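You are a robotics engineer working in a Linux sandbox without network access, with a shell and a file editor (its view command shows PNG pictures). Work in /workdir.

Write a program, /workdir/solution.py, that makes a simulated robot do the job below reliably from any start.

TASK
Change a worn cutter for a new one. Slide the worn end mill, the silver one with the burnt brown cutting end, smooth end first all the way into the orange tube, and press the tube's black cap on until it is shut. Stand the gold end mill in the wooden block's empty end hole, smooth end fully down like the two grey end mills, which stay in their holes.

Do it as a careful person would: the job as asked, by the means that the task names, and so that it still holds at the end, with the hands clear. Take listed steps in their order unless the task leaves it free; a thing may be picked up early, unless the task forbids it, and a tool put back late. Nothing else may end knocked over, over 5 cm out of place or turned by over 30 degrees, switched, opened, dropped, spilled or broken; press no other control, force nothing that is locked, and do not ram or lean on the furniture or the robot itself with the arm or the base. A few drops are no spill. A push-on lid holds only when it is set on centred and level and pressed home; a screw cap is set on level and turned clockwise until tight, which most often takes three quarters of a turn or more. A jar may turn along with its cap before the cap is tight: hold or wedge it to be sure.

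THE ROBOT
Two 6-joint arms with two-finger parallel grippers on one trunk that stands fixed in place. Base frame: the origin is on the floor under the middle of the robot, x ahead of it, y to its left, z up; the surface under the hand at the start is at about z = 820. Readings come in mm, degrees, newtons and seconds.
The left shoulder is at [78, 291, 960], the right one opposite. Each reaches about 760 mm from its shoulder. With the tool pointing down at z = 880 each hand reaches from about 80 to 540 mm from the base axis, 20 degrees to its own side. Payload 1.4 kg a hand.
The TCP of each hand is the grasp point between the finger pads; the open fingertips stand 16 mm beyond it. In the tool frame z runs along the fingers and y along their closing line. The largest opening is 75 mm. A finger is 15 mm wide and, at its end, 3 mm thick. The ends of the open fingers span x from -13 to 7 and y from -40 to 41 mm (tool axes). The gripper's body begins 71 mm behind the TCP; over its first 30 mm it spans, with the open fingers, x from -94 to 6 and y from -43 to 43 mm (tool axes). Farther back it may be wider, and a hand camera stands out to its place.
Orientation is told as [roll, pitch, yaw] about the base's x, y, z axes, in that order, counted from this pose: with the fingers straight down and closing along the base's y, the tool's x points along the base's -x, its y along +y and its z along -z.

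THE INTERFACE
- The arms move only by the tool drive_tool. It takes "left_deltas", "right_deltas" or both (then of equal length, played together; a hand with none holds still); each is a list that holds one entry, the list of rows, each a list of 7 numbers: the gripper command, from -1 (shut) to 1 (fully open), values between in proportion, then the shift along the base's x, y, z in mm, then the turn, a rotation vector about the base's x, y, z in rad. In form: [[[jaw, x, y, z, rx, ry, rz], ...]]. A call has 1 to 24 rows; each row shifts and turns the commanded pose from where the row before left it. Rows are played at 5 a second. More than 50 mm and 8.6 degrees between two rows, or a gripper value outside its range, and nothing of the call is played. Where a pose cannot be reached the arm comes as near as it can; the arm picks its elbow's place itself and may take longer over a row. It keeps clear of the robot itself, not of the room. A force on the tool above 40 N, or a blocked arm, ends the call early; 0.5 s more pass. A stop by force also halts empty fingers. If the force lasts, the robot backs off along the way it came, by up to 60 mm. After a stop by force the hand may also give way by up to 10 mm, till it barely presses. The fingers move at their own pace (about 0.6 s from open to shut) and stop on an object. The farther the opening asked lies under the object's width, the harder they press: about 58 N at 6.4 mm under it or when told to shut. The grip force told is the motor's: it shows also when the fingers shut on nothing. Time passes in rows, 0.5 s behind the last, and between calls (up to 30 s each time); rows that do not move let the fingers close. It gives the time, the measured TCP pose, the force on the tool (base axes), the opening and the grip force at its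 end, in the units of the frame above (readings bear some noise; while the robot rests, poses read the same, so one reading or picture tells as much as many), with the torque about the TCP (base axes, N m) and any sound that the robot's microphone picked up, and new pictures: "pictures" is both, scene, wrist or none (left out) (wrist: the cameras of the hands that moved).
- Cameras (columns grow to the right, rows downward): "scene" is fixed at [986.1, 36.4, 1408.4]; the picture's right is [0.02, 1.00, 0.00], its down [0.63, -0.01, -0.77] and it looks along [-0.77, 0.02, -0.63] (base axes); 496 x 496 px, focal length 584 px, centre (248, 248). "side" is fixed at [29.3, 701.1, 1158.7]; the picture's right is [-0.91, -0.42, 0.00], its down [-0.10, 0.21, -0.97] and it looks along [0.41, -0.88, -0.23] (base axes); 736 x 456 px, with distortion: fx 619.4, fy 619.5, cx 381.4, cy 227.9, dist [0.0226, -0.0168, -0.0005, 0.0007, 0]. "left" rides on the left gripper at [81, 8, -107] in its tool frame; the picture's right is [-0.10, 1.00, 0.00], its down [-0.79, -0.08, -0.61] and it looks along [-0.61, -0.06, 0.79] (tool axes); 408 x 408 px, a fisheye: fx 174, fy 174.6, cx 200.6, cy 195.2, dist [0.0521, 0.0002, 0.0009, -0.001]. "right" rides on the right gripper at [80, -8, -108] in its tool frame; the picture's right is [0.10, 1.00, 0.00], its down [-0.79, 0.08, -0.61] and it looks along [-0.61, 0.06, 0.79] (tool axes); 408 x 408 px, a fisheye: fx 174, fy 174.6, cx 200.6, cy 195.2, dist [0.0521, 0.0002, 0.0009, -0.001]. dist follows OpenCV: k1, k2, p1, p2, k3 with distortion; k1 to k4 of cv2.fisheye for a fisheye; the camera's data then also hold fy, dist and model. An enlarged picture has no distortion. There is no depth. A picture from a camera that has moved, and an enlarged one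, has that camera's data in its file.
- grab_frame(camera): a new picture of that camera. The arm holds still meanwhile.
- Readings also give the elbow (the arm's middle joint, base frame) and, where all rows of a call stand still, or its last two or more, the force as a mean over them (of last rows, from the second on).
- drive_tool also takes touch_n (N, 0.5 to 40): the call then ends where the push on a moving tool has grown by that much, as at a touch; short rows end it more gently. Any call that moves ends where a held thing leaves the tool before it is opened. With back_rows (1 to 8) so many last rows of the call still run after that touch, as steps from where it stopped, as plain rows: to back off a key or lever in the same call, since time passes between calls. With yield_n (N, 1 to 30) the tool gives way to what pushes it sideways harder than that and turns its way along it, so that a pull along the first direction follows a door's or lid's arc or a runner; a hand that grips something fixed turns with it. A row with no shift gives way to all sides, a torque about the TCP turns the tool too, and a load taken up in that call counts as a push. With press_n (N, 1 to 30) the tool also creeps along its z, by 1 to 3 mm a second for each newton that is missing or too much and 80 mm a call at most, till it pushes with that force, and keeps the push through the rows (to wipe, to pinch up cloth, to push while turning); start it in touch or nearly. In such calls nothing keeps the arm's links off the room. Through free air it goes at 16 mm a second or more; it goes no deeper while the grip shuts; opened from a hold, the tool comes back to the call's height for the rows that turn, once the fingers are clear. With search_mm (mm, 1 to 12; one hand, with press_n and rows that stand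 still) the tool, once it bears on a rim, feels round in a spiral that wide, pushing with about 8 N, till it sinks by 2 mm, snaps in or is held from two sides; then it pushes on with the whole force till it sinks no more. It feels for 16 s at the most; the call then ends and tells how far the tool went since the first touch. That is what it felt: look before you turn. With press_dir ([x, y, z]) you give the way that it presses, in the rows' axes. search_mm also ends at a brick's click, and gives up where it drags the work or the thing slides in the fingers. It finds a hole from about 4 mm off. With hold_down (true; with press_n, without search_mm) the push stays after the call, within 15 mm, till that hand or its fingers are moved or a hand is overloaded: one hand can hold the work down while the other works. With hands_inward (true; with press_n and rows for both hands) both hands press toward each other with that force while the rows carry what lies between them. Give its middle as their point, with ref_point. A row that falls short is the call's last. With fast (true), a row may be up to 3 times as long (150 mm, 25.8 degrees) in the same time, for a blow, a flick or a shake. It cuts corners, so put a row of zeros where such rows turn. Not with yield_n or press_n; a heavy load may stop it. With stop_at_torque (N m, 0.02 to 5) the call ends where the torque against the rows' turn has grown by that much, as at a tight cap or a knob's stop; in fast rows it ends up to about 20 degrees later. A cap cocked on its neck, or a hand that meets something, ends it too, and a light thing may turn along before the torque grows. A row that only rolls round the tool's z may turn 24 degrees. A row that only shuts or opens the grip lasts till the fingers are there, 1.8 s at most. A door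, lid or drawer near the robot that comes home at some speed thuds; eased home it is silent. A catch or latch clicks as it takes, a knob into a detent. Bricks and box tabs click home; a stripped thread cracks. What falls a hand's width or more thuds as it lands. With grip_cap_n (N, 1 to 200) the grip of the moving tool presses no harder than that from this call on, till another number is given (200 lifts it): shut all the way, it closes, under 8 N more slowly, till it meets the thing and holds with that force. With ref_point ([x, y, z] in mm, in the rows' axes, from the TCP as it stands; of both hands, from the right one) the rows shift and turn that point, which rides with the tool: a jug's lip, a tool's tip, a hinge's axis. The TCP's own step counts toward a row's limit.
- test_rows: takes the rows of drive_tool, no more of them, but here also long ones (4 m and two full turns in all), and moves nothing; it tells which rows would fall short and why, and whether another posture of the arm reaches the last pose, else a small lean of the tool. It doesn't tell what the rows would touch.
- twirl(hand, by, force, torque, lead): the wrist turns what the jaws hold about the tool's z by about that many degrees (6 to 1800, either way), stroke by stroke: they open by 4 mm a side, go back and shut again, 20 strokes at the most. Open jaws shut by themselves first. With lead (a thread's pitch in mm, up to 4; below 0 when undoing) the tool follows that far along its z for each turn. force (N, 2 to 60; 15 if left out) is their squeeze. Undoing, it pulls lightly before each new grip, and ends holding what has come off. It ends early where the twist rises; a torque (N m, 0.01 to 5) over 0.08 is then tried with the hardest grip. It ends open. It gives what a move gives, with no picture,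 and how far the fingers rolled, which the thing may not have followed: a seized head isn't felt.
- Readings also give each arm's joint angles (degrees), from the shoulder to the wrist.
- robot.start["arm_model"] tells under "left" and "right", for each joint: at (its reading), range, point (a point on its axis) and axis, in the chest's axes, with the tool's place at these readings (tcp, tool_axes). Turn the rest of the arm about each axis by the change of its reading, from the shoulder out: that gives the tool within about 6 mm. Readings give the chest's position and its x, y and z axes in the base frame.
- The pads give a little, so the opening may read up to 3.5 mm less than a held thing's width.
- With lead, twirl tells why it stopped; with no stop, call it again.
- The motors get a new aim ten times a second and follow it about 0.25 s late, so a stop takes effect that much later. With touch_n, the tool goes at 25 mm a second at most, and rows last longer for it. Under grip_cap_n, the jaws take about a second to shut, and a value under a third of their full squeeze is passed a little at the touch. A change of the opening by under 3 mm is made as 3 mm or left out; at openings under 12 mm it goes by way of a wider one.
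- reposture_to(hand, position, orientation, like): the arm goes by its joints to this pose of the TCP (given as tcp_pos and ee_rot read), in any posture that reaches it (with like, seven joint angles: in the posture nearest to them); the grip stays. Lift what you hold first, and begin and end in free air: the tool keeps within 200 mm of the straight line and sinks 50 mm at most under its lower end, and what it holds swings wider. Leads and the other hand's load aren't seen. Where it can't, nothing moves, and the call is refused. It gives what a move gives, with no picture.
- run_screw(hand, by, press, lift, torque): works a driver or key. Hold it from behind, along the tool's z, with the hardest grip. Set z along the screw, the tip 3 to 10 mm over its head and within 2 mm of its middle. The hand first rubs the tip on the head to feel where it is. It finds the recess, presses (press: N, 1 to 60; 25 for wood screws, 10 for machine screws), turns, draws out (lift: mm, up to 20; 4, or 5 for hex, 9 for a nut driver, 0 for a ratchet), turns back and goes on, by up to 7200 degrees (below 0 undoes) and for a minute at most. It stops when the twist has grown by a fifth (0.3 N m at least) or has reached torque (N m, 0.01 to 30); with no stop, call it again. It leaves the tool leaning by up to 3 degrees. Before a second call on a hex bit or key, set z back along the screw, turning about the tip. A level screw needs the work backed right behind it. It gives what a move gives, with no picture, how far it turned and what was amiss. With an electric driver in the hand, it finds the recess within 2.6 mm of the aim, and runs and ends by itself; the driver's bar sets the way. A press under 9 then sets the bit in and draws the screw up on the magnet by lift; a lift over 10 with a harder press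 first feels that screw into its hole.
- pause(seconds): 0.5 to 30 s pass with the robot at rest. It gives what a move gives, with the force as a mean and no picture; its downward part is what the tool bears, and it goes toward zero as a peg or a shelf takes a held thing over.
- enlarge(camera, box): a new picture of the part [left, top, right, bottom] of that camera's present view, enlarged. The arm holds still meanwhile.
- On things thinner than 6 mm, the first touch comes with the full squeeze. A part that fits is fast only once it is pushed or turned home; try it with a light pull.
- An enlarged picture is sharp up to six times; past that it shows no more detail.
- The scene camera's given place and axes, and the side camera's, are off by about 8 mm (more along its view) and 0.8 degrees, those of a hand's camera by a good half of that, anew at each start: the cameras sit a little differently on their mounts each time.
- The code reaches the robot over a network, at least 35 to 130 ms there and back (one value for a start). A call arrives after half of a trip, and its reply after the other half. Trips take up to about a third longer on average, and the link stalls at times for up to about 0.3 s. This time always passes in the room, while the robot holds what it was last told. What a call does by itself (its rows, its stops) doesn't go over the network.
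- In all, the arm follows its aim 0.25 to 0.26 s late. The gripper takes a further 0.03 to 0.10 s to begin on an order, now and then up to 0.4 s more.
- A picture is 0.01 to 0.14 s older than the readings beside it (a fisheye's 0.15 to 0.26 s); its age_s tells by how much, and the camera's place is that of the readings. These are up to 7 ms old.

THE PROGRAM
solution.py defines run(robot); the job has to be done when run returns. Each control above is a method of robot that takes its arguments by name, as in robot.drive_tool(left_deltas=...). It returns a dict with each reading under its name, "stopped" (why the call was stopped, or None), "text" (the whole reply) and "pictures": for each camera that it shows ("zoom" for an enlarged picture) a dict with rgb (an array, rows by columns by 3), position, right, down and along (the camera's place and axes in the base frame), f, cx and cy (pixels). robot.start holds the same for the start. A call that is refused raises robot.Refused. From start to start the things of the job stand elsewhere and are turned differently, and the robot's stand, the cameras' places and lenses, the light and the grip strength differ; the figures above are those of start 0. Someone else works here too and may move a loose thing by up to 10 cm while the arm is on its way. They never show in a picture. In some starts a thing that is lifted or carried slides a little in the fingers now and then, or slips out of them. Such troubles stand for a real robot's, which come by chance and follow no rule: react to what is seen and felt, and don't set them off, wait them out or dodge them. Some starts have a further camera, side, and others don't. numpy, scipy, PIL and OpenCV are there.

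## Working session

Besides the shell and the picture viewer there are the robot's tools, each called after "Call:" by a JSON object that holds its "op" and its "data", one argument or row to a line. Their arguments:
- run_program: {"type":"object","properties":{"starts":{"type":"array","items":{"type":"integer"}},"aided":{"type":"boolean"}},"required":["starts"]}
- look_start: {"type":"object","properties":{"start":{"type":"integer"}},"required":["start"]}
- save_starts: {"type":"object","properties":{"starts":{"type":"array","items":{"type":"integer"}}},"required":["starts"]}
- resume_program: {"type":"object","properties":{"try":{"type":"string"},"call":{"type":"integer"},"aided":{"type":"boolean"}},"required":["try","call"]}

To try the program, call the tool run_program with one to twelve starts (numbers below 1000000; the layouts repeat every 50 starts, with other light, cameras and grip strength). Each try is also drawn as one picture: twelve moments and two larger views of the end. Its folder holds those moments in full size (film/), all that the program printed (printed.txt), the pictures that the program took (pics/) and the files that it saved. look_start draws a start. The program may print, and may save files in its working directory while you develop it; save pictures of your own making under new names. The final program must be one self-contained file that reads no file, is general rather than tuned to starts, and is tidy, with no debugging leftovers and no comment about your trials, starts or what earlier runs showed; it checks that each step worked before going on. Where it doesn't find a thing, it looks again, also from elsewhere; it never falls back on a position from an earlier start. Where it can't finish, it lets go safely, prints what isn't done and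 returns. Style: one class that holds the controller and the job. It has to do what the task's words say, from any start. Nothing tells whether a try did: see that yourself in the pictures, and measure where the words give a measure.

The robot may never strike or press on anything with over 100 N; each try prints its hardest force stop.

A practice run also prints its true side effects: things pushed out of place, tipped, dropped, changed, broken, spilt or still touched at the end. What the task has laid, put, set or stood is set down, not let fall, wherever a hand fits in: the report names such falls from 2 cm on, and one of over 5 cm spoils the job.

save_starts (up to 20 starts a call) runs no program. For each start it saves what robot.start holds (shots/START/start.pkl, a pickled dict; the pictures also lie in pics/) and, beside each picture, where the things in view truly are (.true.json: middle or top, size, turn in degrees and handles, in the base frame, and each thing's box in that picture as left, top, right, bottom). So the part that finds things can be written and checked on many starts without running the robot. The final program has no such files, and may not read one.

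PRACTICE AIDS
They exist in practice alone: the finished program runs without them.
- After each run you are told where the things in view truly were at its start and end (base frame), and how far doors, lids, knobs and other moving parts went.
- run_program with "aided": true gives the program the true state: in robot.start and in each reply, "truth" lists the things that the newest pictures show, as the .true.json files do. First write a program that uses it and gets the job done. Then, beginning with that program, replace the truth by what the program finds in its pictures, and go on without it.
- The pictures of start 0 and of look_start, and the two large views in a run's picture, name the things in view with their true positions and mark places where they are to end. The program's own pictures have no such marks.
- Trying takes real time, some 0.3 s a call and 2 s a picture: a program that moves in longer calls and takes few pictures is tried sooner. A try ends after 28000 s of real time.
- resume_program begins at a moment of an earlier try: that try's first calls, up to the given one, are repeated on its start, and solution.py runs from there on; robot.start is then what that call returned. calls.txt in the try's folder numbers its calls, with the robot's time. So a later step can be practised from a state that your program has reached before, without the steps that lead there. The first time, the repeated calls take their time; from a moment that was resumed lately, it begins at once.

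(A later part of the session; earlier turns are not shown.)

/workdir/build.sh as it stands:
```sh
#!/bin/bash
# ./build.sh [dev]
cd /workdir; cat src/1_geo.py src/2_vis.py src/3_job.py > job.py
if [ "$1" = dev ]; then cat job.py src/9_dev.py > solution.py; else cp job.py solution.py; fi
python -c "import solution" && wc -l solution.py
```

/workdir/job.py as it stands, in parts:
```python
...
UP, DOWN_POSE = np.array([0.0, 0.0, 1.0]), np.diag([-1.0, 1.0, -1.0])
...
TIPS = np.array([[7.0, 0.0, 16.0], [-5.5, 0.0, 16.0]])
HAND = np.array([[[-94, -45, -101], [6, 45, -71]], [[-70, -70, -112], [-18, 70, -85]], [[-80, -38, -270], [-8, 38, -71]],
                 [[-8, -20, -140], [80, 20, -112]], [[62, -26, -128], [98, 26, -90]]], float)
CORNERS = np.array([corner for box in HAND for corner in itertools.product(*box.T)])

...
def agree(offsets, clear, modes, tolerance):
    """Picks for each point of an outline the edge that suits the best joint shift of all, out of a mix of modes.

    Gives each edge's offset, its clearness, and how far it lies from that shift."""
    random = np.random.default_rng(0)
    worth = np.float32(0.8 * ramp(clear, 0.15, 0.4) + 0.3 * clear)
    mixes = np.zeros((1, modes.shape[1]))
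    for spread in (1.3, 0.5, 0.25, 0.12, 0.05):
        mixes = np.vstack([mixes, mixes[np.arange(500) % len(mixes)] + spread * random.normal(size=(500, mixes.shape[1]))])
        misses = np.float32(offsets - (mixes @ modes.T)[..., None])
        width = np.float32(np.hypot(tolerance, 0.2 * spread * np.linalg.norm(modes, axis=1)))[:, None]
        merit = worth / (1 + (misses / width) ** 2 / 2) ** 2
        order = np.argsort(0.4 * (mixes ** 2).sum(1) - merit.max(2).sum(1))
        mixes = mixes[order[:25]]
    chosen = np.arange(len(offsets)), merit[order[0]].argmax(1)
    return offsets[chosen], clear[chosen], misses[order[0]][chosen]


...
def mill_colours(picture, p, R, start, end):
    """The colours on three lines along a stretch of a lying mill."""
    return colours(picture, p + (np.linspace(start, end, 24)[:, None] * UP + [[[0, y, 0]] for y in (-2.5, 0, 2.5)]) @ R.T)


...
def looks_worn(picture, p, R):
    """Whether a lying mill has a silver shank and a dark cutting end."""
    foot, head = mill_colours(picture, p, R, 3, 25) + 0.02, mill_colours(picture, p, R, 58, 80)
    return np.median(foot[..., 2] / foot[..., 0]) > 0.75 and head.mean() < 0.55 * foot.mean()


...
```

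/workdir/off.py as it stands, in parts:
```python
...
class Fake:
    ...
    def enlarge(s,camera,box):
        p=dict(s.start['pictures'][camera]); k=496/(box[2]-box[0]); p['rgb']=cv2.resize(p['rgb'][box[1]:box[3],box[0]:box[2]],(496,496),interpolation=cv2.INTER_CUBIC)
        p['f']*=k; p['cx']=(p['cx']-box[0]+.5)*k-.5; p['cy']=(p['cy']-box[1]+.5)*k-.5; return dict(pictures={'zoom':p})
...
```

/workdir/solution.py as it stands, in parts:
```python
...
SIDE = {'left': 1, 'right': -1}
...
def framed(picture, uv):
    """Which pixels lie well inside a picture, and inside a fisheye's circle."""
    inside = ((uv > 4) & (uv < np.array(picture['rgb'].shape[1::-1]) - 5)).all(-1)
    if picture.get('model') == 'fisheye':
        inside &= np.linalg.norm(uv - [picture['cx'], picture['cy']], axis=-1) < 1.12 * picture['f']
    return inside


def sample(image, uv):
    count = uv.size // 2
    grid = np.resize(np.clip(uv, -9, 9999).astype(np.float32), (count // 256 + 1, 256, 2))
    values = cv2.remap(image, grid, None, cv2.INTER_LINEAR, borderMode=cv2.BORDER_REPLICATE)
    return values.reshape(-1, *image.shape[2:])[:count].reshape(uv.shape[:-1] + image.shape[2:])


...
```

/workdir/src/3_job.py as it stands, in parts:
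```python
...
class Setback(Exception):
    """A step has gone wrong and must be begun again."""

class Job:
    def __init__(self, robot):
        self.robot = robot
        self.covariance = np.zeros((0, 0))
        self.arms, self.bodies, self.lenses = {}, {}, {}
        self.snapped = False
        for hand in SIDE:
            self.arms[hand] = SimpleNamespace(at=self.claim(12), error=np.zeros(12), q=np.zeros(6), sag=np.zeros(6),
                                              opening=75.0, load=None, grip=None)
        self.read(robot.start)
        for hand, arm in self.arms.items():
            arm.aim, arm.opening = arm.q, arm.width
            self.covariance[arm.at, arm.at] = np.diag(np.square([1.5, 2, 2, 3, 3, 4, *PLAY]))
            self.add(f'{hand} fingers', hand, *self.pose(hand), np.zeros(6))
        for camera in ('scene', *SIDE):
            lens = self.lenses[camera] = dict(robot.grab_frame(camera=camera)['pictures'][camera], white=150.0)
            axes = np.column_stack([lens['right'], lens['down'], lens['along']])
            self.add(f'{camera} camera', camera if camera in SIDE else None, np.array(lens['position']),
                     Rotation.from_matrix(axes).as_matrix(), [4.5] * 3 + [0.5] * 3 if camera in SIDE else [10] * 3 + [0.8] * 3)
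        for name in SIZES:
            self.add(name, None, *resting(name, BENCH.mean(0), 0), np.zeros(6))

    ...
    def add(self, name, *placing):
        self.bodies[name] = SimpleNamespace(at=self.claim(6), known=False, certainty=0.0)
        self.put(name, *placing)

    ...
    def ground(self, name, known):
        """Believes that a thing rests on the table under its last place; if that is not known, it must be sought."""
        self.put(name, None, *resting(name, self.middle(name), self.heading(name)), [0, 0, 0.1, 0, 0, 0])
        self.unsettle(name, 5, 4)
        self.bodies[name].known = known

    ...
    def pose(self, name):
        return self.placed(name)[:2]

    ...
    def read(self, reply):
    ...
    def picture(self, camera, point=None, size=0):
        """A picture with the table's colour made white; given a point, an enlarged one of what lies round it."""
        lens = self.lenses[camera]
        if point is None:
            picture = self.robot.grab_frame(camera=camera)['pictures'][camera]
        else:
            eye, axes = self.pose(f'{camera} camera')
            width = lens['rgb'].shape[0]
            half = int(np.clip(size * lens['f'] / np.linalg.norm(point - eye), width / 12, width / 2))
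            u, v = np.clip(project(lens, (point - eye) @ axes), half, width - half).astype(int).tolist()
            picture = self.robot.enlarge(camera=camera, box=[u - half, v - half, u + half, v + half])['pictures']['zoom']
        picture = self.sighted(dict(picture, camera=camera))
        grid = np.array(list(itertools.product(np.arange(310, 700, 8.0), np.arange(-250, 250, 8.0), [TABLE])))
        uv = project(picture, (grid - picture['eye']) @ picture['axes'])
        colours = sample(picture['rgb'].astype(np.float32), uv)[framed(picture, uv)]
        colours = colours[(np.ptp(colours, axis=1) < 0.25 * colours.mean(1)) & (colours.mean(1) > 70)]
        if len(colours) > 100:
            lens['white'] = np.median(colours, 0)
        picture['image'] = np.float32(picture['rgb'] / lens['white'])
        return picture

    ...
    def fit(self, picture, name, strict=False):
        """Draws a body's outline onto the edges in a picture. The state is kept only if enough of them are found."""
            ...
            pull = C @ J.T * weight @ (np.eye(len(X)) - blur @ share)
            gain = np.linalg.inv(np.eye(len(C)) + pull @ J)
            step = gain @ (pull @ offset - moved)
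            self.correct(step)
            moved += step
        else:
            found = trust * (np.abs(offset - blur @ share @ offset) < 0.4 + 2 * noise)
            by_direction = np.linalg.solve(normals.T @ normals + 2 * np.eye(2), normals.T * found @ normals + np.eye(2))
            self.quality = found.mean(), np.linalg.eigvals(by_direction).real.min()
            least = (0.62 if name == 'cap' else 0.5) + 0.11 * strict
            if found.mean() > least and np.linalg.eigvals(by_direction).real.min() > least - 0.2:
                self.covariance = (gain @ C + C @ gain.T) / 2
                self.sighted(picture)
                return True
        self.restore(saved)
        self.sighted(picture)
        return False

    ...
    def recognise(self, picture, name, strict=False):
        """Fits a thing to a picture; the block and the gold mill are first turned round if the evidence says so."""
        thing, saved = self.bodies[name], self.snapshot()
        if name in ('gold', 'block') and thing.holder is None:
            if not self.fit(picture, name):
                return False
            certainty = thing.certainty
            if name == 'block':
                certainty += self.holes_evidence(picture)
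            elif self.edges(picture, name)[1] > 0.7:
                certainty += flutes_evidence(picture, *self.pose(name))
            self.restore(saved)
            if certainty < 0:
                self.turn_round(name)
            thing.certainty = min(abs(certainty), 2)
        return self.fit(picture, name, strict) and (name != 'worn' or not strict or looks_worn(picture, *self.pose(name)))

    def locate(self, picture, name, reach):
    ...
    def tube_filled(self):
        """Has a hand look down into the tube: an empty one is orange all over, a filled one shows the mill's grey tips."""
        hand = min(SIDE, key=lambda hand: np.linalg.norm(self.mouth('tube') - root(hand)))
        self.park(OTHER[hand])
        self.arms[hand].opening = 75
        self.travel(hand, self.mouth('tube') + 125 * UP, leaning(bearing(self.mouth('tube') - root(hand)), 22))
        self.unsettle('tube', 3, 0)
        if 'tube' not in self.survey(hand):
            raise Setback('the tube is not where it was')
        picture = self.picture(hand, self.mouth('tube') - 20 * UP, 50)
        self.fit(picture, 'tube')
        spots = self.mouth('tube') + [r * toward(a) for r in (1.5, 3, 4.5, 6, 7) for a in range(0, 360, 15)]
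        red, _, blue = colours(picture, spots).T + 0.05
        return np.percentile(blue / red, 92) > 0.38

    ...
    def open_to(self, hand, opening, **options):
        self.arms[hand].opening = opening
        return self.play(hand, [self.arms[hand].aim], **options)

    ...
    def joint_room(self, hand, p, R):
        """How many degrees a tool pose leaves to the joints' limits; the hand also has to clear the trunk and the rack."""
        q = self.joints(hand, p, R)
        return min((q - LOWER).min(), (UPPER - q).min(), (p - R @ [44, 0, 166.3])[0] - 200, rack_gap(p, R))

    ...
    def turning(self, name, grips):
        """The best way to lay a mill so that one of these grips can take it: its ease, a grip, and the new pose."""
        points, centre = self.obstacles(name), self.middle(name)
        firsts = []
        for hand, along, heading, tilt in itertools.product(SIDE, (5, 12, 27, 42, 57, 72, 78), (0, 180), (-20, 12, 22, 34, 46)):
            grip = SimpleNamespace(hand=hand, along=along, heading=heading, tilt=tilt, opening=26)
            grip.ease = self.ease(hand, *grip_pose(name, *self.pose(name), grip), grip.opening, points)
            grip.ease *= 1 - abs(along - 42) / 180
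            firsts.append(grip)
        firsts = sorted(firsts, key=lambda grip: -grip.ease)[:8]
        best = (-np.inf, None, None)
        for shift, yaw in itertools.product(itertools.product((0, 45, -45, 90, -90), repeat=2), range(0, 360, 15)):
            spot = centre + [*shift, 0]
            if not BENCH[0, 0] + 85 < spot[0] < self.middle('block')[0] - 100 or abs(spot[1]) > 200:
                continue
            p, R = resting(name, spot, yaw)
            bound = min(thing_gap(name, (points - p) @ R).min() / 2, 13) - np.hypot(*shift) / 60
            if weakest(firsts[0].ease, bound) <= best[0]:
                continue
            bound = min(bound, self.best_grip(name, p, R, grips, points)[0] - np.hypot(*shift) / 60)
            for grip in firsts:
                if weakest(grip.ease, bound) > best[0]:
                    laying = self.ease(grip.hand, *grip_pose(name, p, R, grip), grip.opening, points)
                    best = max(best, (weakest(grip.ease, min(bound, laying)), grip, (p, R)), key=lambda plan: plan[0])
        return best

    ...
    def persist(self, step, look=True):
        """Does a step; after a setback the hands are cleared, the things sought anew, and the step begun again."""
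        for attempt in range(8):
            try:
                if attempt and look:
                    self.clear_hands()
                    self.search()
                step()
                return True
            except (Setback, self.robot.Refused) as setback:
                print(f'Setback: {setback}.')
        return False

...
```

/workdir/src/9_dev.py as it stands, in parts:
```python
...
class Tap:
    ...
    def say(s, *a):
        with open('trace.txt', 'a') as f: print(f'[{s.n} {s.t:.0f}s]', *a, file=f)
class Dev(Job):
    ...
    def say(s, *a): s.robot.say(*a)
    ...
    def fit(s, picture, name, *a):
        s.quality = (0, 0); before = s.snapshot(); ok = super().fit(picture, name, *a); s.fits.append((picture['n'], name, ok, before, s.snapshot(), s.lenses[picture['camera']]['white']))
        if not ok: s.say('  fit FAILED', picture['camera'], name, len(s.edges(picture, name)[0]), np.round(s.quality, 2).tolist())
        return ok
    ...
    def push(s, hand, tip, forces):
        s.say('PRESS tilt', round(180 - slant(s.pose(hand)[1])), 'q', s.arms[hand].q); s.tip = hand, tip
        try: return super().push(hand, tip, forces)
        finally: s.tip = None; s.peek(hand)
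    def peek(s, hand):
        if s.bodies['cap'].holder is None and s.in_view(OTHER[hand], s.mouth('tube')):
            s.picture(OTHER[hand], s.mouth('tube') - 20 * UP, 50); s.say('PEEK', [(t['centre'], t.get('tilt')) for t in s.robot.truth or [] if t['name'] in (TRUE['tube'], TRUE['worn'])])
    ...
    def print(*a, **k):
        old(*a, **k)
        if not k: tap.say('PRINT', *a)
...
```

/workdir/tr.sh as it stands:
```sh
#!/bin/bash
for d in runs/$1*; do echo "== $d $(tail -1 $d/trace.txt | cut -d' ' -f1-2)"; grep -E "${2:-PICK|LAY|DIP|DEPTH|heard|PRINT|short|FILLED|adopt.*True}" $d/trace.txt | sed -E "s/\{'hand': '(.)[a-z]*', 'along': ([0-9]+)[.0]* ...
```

```bash
cd /workdir && cp -r src old/src_v3 && python - <<'E'
s=open('src/3_job.py').read()
def rep(a,b):
    global s
    assert s.count(a)==1,(s.count(a),a)
    s=s.replace(a,b)
rep("            self.quality = found.mean(), np.linalg.eigvals(by_direction).real.min()\n","")
rep('''class Job:
    def __init__''','''class Job:
    """The controller and the job: what is known, looking, moving, planning, handling, and the steps themselves."""

    def __init__''')
rep('''        colours = sample(picture['rgb'].astype(np.float32), uv)[framed(picture, uv)]
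        colours = colours[(np.ptp(colours, axis=1) < 0.25 * colours.mean(1)) & (colours.mean(1) > 70)]
        if len(colours) > 100:
            lens['white'] = np.median(colours, 0)
''','''        table = sample(picture['rgb'].astype(np.float32), uv)[framed(picture, uv)]
        table = table[(np.ptp(table, axis=1) < 0.25 * table.mean(1)) & (table.mean(1) > 70)]
        if len(table) > 100:
            lens['white'] = np.median(table, 0)
''')
rep('''            self.add(f'{camera} camera', camera if camera in SIDE else None, np.array(lens['position']),
                     Rotation.from_matrix(axes).as_matrix(), [4.5] * 3 + [0.5] * 3 if camera in SIDE else [10] * 3 + [0.8] * 3)
''','''            holder, spread = (camera, (4.5, 0.5)) if camera in SIDE else (None, (10, 0.8))
            self.add(f'{camera} camera', holder, np.array(lens['position']), Rotation.from_matrix(axes).as_matrix(),
                     np.repeat(spread, 3))
''')
rep("except (Setback, self.robot.Refused) as setback:","except (Setback, self.robot.Refused, np.linalg.LinAlgError) as setback:")
open('src/3_job.py','w').write(s)
s=open('src/9_dev.py').read()
s=s.replace("s.quality = (0, 0); ","").replace(", np.round(s.quality, 2).tolist())",")")
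a=s.index("    def peek(s"); b=s.index("    tip = None")
s=s[:a]+s[b:]
s=s.replace("; s.peek(hand)","")
open('src/9_dev.py','w').write(s)
open('src/9_fault.py','w').write('''
Base = Dev
class Dev(Base):
    skipped = dropped = False
    def press(s, hand, tip):
        if s.skipped: return super().press(hand, tip)
        s.skipped = True; s.say('FAULT no press')
    def dip(s, hand, name, depth):
        r = super().dip(hand, name, depth)
        if r and name == 'gold' and not s.dropped:
            s.dropped = True; s.say('FAULT drop'); arm = s.arms[hand]; arm.load = None
            s.open_to(hand, 30); s.ground(name, known=False); raise Setback('the fingers have lost the gold')
        return r
''')
E
./build.sh dev; awk 'length>120{print FILENAME": "FNR": "length}' src/[123]*.py; cat src/9_fault.py >> solution.py
```

```text
1650 solution.py
src/1_geo.py: 26: 121
src/2_vis.py: 131: 123
src/2_vis.py: 204: 122
src/3_job.py: 192: 121
src/3_job.py: 315: 122
src/3_job.py: 450: 123
src/3_job.py: 615: 123
src/3_job.py: 679: 128
```

Call:
{"op": "run_program", "data": {
  "starts": [53,62,65,77,78],
  "aided": true
}}

```text
start 53: the program ran to its end; ended at 536 s after 306 calls; force stops 0; side effects: none; picture: runs/033_start53/film.png
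truly, at the start (base frame, mm): worn 12 mm end mill middle [344.0, 100.0, 826.0], turned -90.0 degrees; tube top [398.0, -117.0, 824.0], turned -130.0 degrees; end mill tube middle [398.0, -117.0, 866.0], turned -130.0 degrees; 12 mm end mill middle [459.0, 150.0, 826.0], turned -90.0 degrees; fourth block hole top [620.0, 63.0, 828.0], turned -90.0 degrees; tube cap middle [360.0, 10.0, 829.0], turned -90.0 degrees; 12 mm end mill middle [620.0, 101.0, 869.0], turned -50.0 degrees; 12 mm end mill middle [620.0, 177.0, 869.0], turned -90.0 degrees; end mill block middle [620.0, 120.0, 838.0], turned -90.0 degrees; tool holder middle [362.0, 503.0, 1087.0], turned -90.0 degrees; collet middle [626.0, -140.0, 844.0], turned -90.0 degrees; collet middle [626.0, -192.0, 844.0], turned -90.0 degrees; collet nut middle [620.0, 320.0, 927.0], turned -90.0 degrees; collet middle [626.0, -244.0, 844.0], turned -90.0 degrees
truly, at the end (base frame, mm): worn 12 mm end mill middle [397.0, -118.0, 865.0], turned 114.0 degrees; tube top [398.0, -117.0, 824.0], turned -130.0 degrees; end mill tube middle [398.0, -117.0, 866.0], turned -130.0 degrees; 12 mm end mill middle [619.0, 63.0, 869.0], turned -83.0 degrees; fourth block hole top [620.0, 63.0, 828.0], turned -90.0 degrees; tool holder middle [362.0, 503.0, 1087.0], turned -90.0 degrees; tool holder middle [449.0, 511.0, 1082.0], turned -90.0 degrees; tube cap middle [398.0, -117.0, 906.0], turned -104.0 degrees; tool holder middle [554.0, 517.0, 1090.0], turned -90.0 degrees
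truly, parts that move: bench scale tare button slides from 0 (shut) to 2 (open) mm: -0 at the start, -0 to -0 on the way, -0 at the end; measure button slides from 0 (shut) to 4 (open) mm: -0 at the start, -0 to -0 on the way, -0 at the end; runout button slides from 0 (shut) to 4 (open) mm: -0 at the start, -0 to -0 on the way, -0 at the end; cool button slides from 0 (shut) to 4 (open) mm: -0 at the start, -0 to -0 on the way, -0 at the end; main switch turns from 0 (shut) to 90 (open) degrees: 90 at the start, 90 to 90 on the way, 90 at the end; clamp switch turns from 0 (shut) to 90 (open) degrees: 0 at the start, 0 to 0 on the way, 0 at the end
Setback: the cap did not snap shut.
Setback: the fingers have lost the gold.
Done.

start 62: the program ran to its end; ended at 632 s after 343 calls; force stops 0; side effects: none; picture: runs/033_start62/film.png
truly, at the start (base frame, mm): worn 12 mm end mill middle [444.0, 50.0, 826.0], turned -90.0 degrees; tube top [468.0, -163.0, 824.0], turned 69.0 degrees; end mill tube middle [468.0, -163.0, 866.0], turned 69.0 degrees; 12 mm end mill middle [559.0, 100.0, 826.0], turned -90.0 degrees; fourth block hole top [720.0, 13.0, 828.0], turned -90.0 degrees; tube cap middle [460.0, -40.0, 829.0], turned -90.0 degrees; tool holder middle [462.0, 453.0, 1087.0], turned -90.0 degrees
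truly, at the end (base frame, mm): worn 12 mm end mill middle [466.0, -163.0, 865.0], turned 55.0 degrees; tube top [469.0, -163.0, 824.0], turned 70.0 degrees; end mill tube middle [469.0, -163.0, 866.0], turned 70.0 degrees; 12 mm end mill middle [719.0, 12.0, 869.0], turned -20.0 degrees; fourth block hole top [720.0, 13.0, 828.0], turned -90.0 degrees; tube cap middle [468.0, -163.0, 906.0], turned -102.0 degrees; tool holder middle [549.0, 461.0, 1082.0], turned -90.0 degrees
truly, parts that move: bench scale tare button slides from 0 (shut) to 2 (open) mm: -0 at the start, -0 to -0 on the way, -0 at the end
Setback: the cap did not snap shut.
Setback: the fingers have lost the gold.
Done.

start 65: the program ran to its end; ended at 557 s after 302 calls; force stops 0; side effects: none; picture: runs/033_start65/film.png
truly, at the start (base frame, mm): worn 12 mm end mill middle [344.0, 100.0, 826.0], turned -90.0 degrees; tube top [430.0, 3.0, 824.0], turned 74.0 degrees; end mill tube middle [430.0, 3.0, 866.0], turned 74.0 degrees; 12 mm end mill middle [459.0, 150.0, 826.0], turned -90.0 degrees; fourth block hole top [620.0, 63.0, 828.0], turned -90.0 degrees; tube cap middle [360.0, 10.0, 829.0], turned -90.0 degrees; tool holder middle [362.0, 503.0, 1087.0], turned -90.0 degrees; 12 mm end mill middle [620.0, 177.0, 869.0], turned -90.0 degrees; 12 mm end mill middle [620.0, 101.0, 869.0], turned -50.0 degrees; collet nut middle [620.0, 320.0, 927.0], turned -90.0 degrees; tool holder middle [449.0, 511.0, 1082.0], turned -90.0 degrees; end mill block middle [620.0, 120.0, 838.0], turned -90.0 degrees; collet chuck middle [620.0, 320.0, 882.0], turned -90.0 degrees; collet middle [626.0, -140.0, 844.0], turned -90.0 degrees; collet middle [626.0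, -192.0, 844.0], turned -90.0 degrees; tool holder middle [554.0, 517.0, 1090.0], turned -90.0 degrees
truly, at the end (base frame, mm): worn 12 mm end mill middle [428.0, 2.0, 865.0], turned 142.0 degrees; tube top [430.0, 2.0, 824.0], turned 74.0 degrees; end mill tube middle [430.0, 2.0, 866.0], turned 74.0 degrees; 12 mm end mill middle [619.0, 62.0, 869.0], turned 125.0 degrees; fourth block hole top [620.0, 63.0, 828.0], turned -90.0 degrees; tool holder middle [362.0, 503.0, 1087.0], turned -90.0 degrees
truly, parts that move: bench scale tare button slides from 0 (shut) to 2 (open) mm: -0 at the start, -0 to -0 on the way, -0 at the end; measure button slides from 0 (shut) to 4 (open) mm: -0 at the start, -0 to -0 on the way, -0 at the end; runout button slides from 0 (shut) to 4 (open) mm: -0 at the start, -0 to -0 on the way, -0 at the end; cool button slides from 0 (shut) to 4 (open) mm: -0 at the start, -0 to -0 on the way, -0 at the end; main switch turns from 0 (shut) to 90 (open) degrees: 90 at the start, 90 to 90 on the way, 90 at the end; clamp switch turns from 0 (shut) to 90 (open) degrees: 0 at the start, 0 to 0 on the way, 0 at the end
Setback: the cap did not snap shut.
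Setback: the fingers have lost the gold.
Done.

start 77: the program ran to its end; ended at 562 s after 330 calls; force stops 0; side effects: none; picture: runs/033_start77/film.png
truly, at the start (base frame, mm): worn 12 mm end mill middle [344.0, 50.0, 826.0], turned -90.0 degrees; tube top [416.0, -130.0, 824.0], turned -109.0 degrees; end mill tube middle [416.0, -130.0, 866.0], turned -109.0 degrees; 12 mm end mill middle [459.0, 100.0, 826.0], turned -90.0 degrees; fourth block hole top [620.0, 13.0, 828.0], turned -90.0 degrees; tube cap middle [360.0, -40.0, 829.0], turned -90.0 degrees; collet middle [626.0, -190.0, 844.0], turned -90.0 degrees; collet middle [626.0, -242.0, 844.0], turned -90.0 degrees; 12 mm end mill middle [620.0, 51.0, 869.0], turned -50.0 degrees; 12 mm end mill middle [620.0, 127.0, 869.0], turned -90.0 degrees; tool holder middle [362.0, 453.0, 1087.0], turned -90.0 degrees; collet middle [626.0, -294.0, 844.0], turned -90.0 degrees; end mill block middle [620.0, 70.0, 838.0], turned -90.0 degrees; collet tray middle [650.0, -240.0, 829.0], turned -88.0 degrees; collet nut middle [620.0, 270.0, 927.0], turned -90.0 degrees; collet middle [676.0, -190.0, 844.0], turned -90.0 degrees
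truly, at the end (base frame, mm): worn 12 mm end mill middle [415.0, -130.0, 865.0], turned 44.0 degrees; tube top [416.0, -130.0, 824.0], turned -109.0 degrees; end mill tube middle [416.0, -130.0, 866.0], turned -109.0 degrees; 12 mm end mill middle [619.0, 13.0, 869.0], turned 137.0 degrees; fourth block hole top [620.0, 13.0, 828.0], turned -90.0 degrees; tool holder middle [362.0, 453.0, 1087.0], turned -90.0 degrees; tool holder middle [449.0, 461.0, 1082.0], turned -90.0 degrees; tube cap middle [416.0, -130.0, 906.0], turned -140.0 degrees; tool holder middle [554.0, 467.0, 1090.0], turned -90.0 degrees
truly, parts that move: bench scale tare button slides from 0 (shut) to 2 (open) mm: -0 at the start, -0 to -0 on the way, -0 at the end
Setback: the cap did not snap shut.
Setback: the fingers have lost the gold.
Done.

start 78: the program ran to its end; ended at 554 s after 306 calls; force stops 0; side effects: none; picture: runs/033_start78/film.png
truly, at the start (base frame, mm): worn 12 mm end mill middle [344.0, 50.0, 826.0], turned -90.0 degrees; tube top [442.0, -104.0, 824.0], turned -84.0 degrees; end mill tube middle [442.0, -104.0, 866.0], turned -84.0 degrees; 12 mm end mill middle [459.0, 100.0, 826.0], turned -90.0 degrees; fourth block hole top [620.0, 13.0, 828.0], turned -90.0 degrees; tube cap middle [360.0, -40.0, 829.0], turned -90.0 degrees; tool holder middle [362.0, 453.0, 1087.0], turned -90.0 degrees; collet middle [626.0, -190.0, 844.0], turned -90.0 degrees; collet middle [626.0, -242.0, 844.0], turned -90.0 degrees; 12 mm end mill middle [620.0, 127.0, 869.0], turned -90.0 degrees; 12 mm end mill middle [620.0, 51.0, 869.0], turned -50.0 degrees; collet middle [626.0, -294.0, 844.0], turned -90.0 degrees; tool holder middle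 [449.0, 461.0, 1082.0], turned -90.0 degrees; end mill block middle [620.0, 70.0, 838.0], turned -90.0 degrees; collet nut middle [620.0, 270.0, 927.0], turned -90.0 degrees; collet tray middle [650.0, -240.0, 829.0], turned -88.0 degrees
truly, at the end (base frame, mm): worn 12 mm end mill middle [441.0, -105.0, 865.0], turned -21.0 degrees; tube top [442.0, -104.0, 824.0], turned -84.0 degrees; end mill tube middle [442.0, -104.0, 866.0], turned -84.0 degrees; 12 mm end mill middle [619.0, 12.0, 869.0], turned 135.0 degrees; fourth block hole top [620.0, 13.0, 828.0], turned -90.0 degrees; tool holder middle [362.0, 453.0, 1087.0], turned -90.0 degrees; tool holder middle [449.0, 461.0, 1082.0], turned -90.0 degrees; tool holder middle [554.0, 467.0, 1090.0], turned -90.0 degrees; tube cap middle [442.0, -104.0, 906.0], turned -94.0 degrees
truly, parts that move: bench scale tare button slides from 0 (shut) to 2 (open) mm: -0 at the start, -0 to -0 on the way, -0 at the end; measure button slides from 0 (shut) to 4 (open) mm: -0 at the start, -0 to -0 on the way, -0 at the end; runout button slides from 0 (shut) to 4 (open) mm: -0 at the start, -0 to -0 on the way, -0 at the end
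Setback: the fingers have lost the worn.
Setback: the cap did not snap shut.
Setback: the fingers have lost the gold.
Done.
```

```bash
cd /workdir && ./tr.sh 033 "FAULT|DEPTH|heard|PRESS|PRINT" 16 | sed 's/\[ *[-0-9. ]*\] /. /g' | cut -c1-620; grep -h heard runs/033_start53/trace.txt | head -3
```

```text
== runs/033_start53 [306 534s]
. PRESS tilt 65 q [ 38.7 -6.5 147.5 -21.9 116.8 13.6];. FAULT no press;. DEPTH cap 13.05 . 0.1;. PRINT Setback: the cap did not snap shut.;. DEPTH cap 13.12 . 0.2;. DEPTH cap 13.1 . 0.2;. DEPTH cap 13.05 . 0.1;. PRESS tilt 12 q [27.5 25.3 83.5 60. 88. -0.8];. ['heard: snap'];. DEPTH cap 14.31 . 0.1;. FAULT drop;. PRINT Setback: the fingers have lost the gold.;. DEPTH gold 26.91 . 0.4;. PRINT Done.;
== runs/033_start62 [343 630s]
. PRESS tilt 59 q [48.2 41.5 78.5 4.3 92. -1.8];. FAULT no press;. DEPTH cap 13.61 . 0.1;. PRINT Setback: the cap did not snap shut.;. DEPTH cap 13.77 . 0.2;. DEPTH cap 13.66 . 0.2;. DEPTH cap 13.62 . 0.3;. PRESS tilt 12 q [17.4 35.7 67.3 64.6 87.6 2.4];. ['heard: snap'];. DEPTH cap 14.88 . 0.3;. FAULT drop;. PRINT Setback: the fingers have lost the gold.;. DEPTH gold 28.37 . 0.4;. PRINT Done.;
== runs/033_start65 [302 556s]
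. PRESS tilt 63 q [ 37.5 14.3 124.7 -16.2 90.7 3.4];. FAULT no press;. DEPTH cap 13.6 . 0.1;. PRINT Setback: the cap did not snap shut.;. DEPTH cap 13.66 . 0.1;. DEPTH cap 13.59 . 0.1;. DEPTH cap 13.59 . 0.2;. PRESS tilt 18 q [39.8 43. 55.1 64.1 92. -4.7];. ['heard: snap'];. DEPTH cap 14.64 . 0.2;. FAULT drop;. PRINT Setback: the fingers have lost the gold.;. DEPTH gold 27.4 . 0.8;. PRINT Done.;
== runs/033_start77 [330 560s]
. PRESS tilt 60 q [ 26.1 -10.9 145.5 -17.3 90.9 7.2];. FAULT no press;. DEPTH cap 13.75 . 0.1;. PRINT Setback: the cap did not snap shut.;. DEPTH cap 13.55 . 0.1;. DEPTH cap 13.6 . 0.1;. DEPTH cap 13.6 . 0.1;. PRESS tilt 12 q [25.9 24.3 83.9 56.6 90.3 6.6];. ['heard: snap'];. DEPTH cap 14.77 . 0.2;. FAULT drop;. PRINT Setback: the fingers have lost the gold.;. DEPTH gold 27.42 . 0.2;. PRINT Done.;
== runs/033_start78 [306 552s]
. PRINT Setback: the fingers have lost the worn.;. PRESS tilt 64 q [ 27.5 -1.1 142. -27. 89.4 -0.5];. FAULT no press;. DEPTH cap 13.38 . 0.2;. PRINT Setback: the cap did not snap shut.;. DEPTH cap 13.29 . 0.3;. DEPTH cap 13.46 . 0.3;. DEPTH cap 13.34 . 0.4;. PRESS tilt 12 q [27.3 33.8 70.1 62. 89. -0.9];. ['heard: snap'];. DEPTH cap 14.57 . 0.3;. FAULT drop;. PRINT Setback: the fingers have lost the gold.;. DEPTH gold 26.96 . 0.4;. PRINT Done.;
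[174 288s] ['heard: snap']
```

View /workdir/runs/033_start62/film.png

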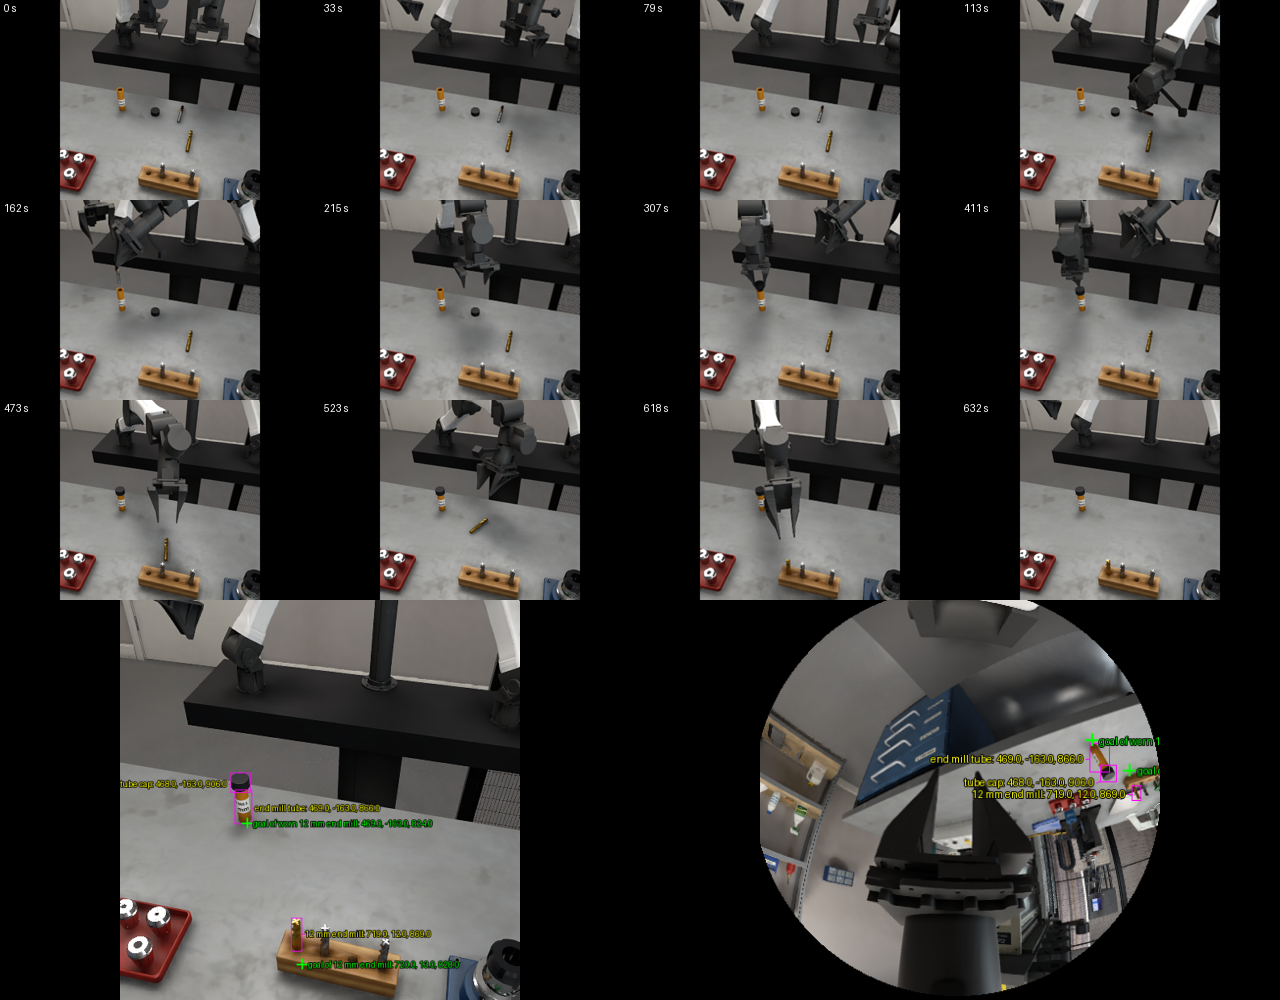

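```bash
cd /workdir && python - <<'E'
def edit(f,pairs):
    s=open(f).read()
    for a,b in pairs:
        assert s.count(a)==1,(f,s.count(a),a)
        s=s.replace(a,b)
    open(f,'w').write(s)
edit('src/1_geo.py',[('''HAND = np.array([[[-94, -45, -101], [6, 45, -71]], [[-70, -70, -112], [-18, 70, -85]], [[-80, -38, -270], [-8, 38, -71]],
                 [[-8, -20, -140], [80, 20, -112]], [[62, -26, -128], [98, 26, -90]]], float)''',
'''HAND = np.array([[[-94, -45, -101], [6, 45, -71]], [[-70, -70, -112], [-18, 70, -85]],
                 [[-80, -38, -270], [-8, 38, -71]], [[-8, -20, -140], [80, 20, -112]],
                 [[62, -26, -128], [98, 26, -90]]], float)''')])
edit('src/2_vis.py',[('''        mixes = np.vstack([mixes, mixes[np.arange(500) % len(mixes)] + spread * random.normal(size=(500, mixes.shape[1]))])
''','''        varied = mixes[np.arange(500) % len(mixes)] + spread * random.normal(size=(500, mixes.shape[1]))
        mixes = np.vstack([mixes, varied])
'''),('''    return colours(picture, p + (np.linspace(start, end, 24)[:, None] * UP + [[[0, y, 0]] for y in (-2.5, 0, 2.5)]) @ R.T)
''','''    lines = np.linspace(start, end, 24)[:, None] * UP + [[[0, y, 0]] for y in (-2.5, 0, 2.5)]
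    return colours(picture, p + lines @ R.T)
''')])
edit('src/3_job.py',[('''            picture = self.robot.enlarge(camera=camera, box=[u - half, v - half, u + half, v + half])['pictures']['zoom']
''','''            box = [u - half, v - half, u + half, v + half]
            picture = self.robot.enlarge(camera=camera, box=box)['pictures']['zoom']
'''),('''        return self.fit(picture, name, strict) and (name != 'worn' or not strict or looks_worn(picture, *self.pose(name)))
''','''        if not self.fit(picture, name, strict):
            return False
        return name != 'worn' or not strict or looks_worn(picture, *self.pose(name))
'''),('''"""Has a hand look down into the tube: an empty one is orange all over, a filled one shows the mill's grey tips."""''',
'''"""Has a hand look down into the tube: empty, it is orange all over; filled, it shows the mill's grey tips."""'''),
('''"""How many degrees a tool pose leaves to the joints' limits; the hand also has to clear the trunk and the rack."""''',
'''"""How many degrees a tool pose leaves to the joints' limits; the hand must also clear trunk and rack."""'''),
('''        for hand, along, heading, tilt in itertools.product(SIDE, (5, 12, 27, 42, 57, 72, 78), (0, 180), (-20, 12, 22, 34, 46)):
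''','''        options = itertools.product(SIDE, (5, 12, 27, 42, 57, 72, 78), (0, 180), (-20, 12, 22, 34, 46))
        for hand, along, heading, tilt in options:
''')])
E
./build.sh dev; awk 'length>120{print FILENAME": "FNR": "length}' src/[123]*.py; python -m pyflakes job.py 2>&1 | head; python - <<'E'
import re
s=open('/workdir/job.py').read()
names=set(re.findall(r'def (\w+)',s))|set(re.findall(r'\b[A-Z][A-Z_]{2,}\b',s))
print([n for n in names if len(re.findall(r'\b'+n+r'\b',s))<2])
E
```

```text
1657 solution.py
python3.13: No module named pyflakes
['INTER_LINEAR', 'BORDER_REPLICATE', 'TCP', '__init__']
```

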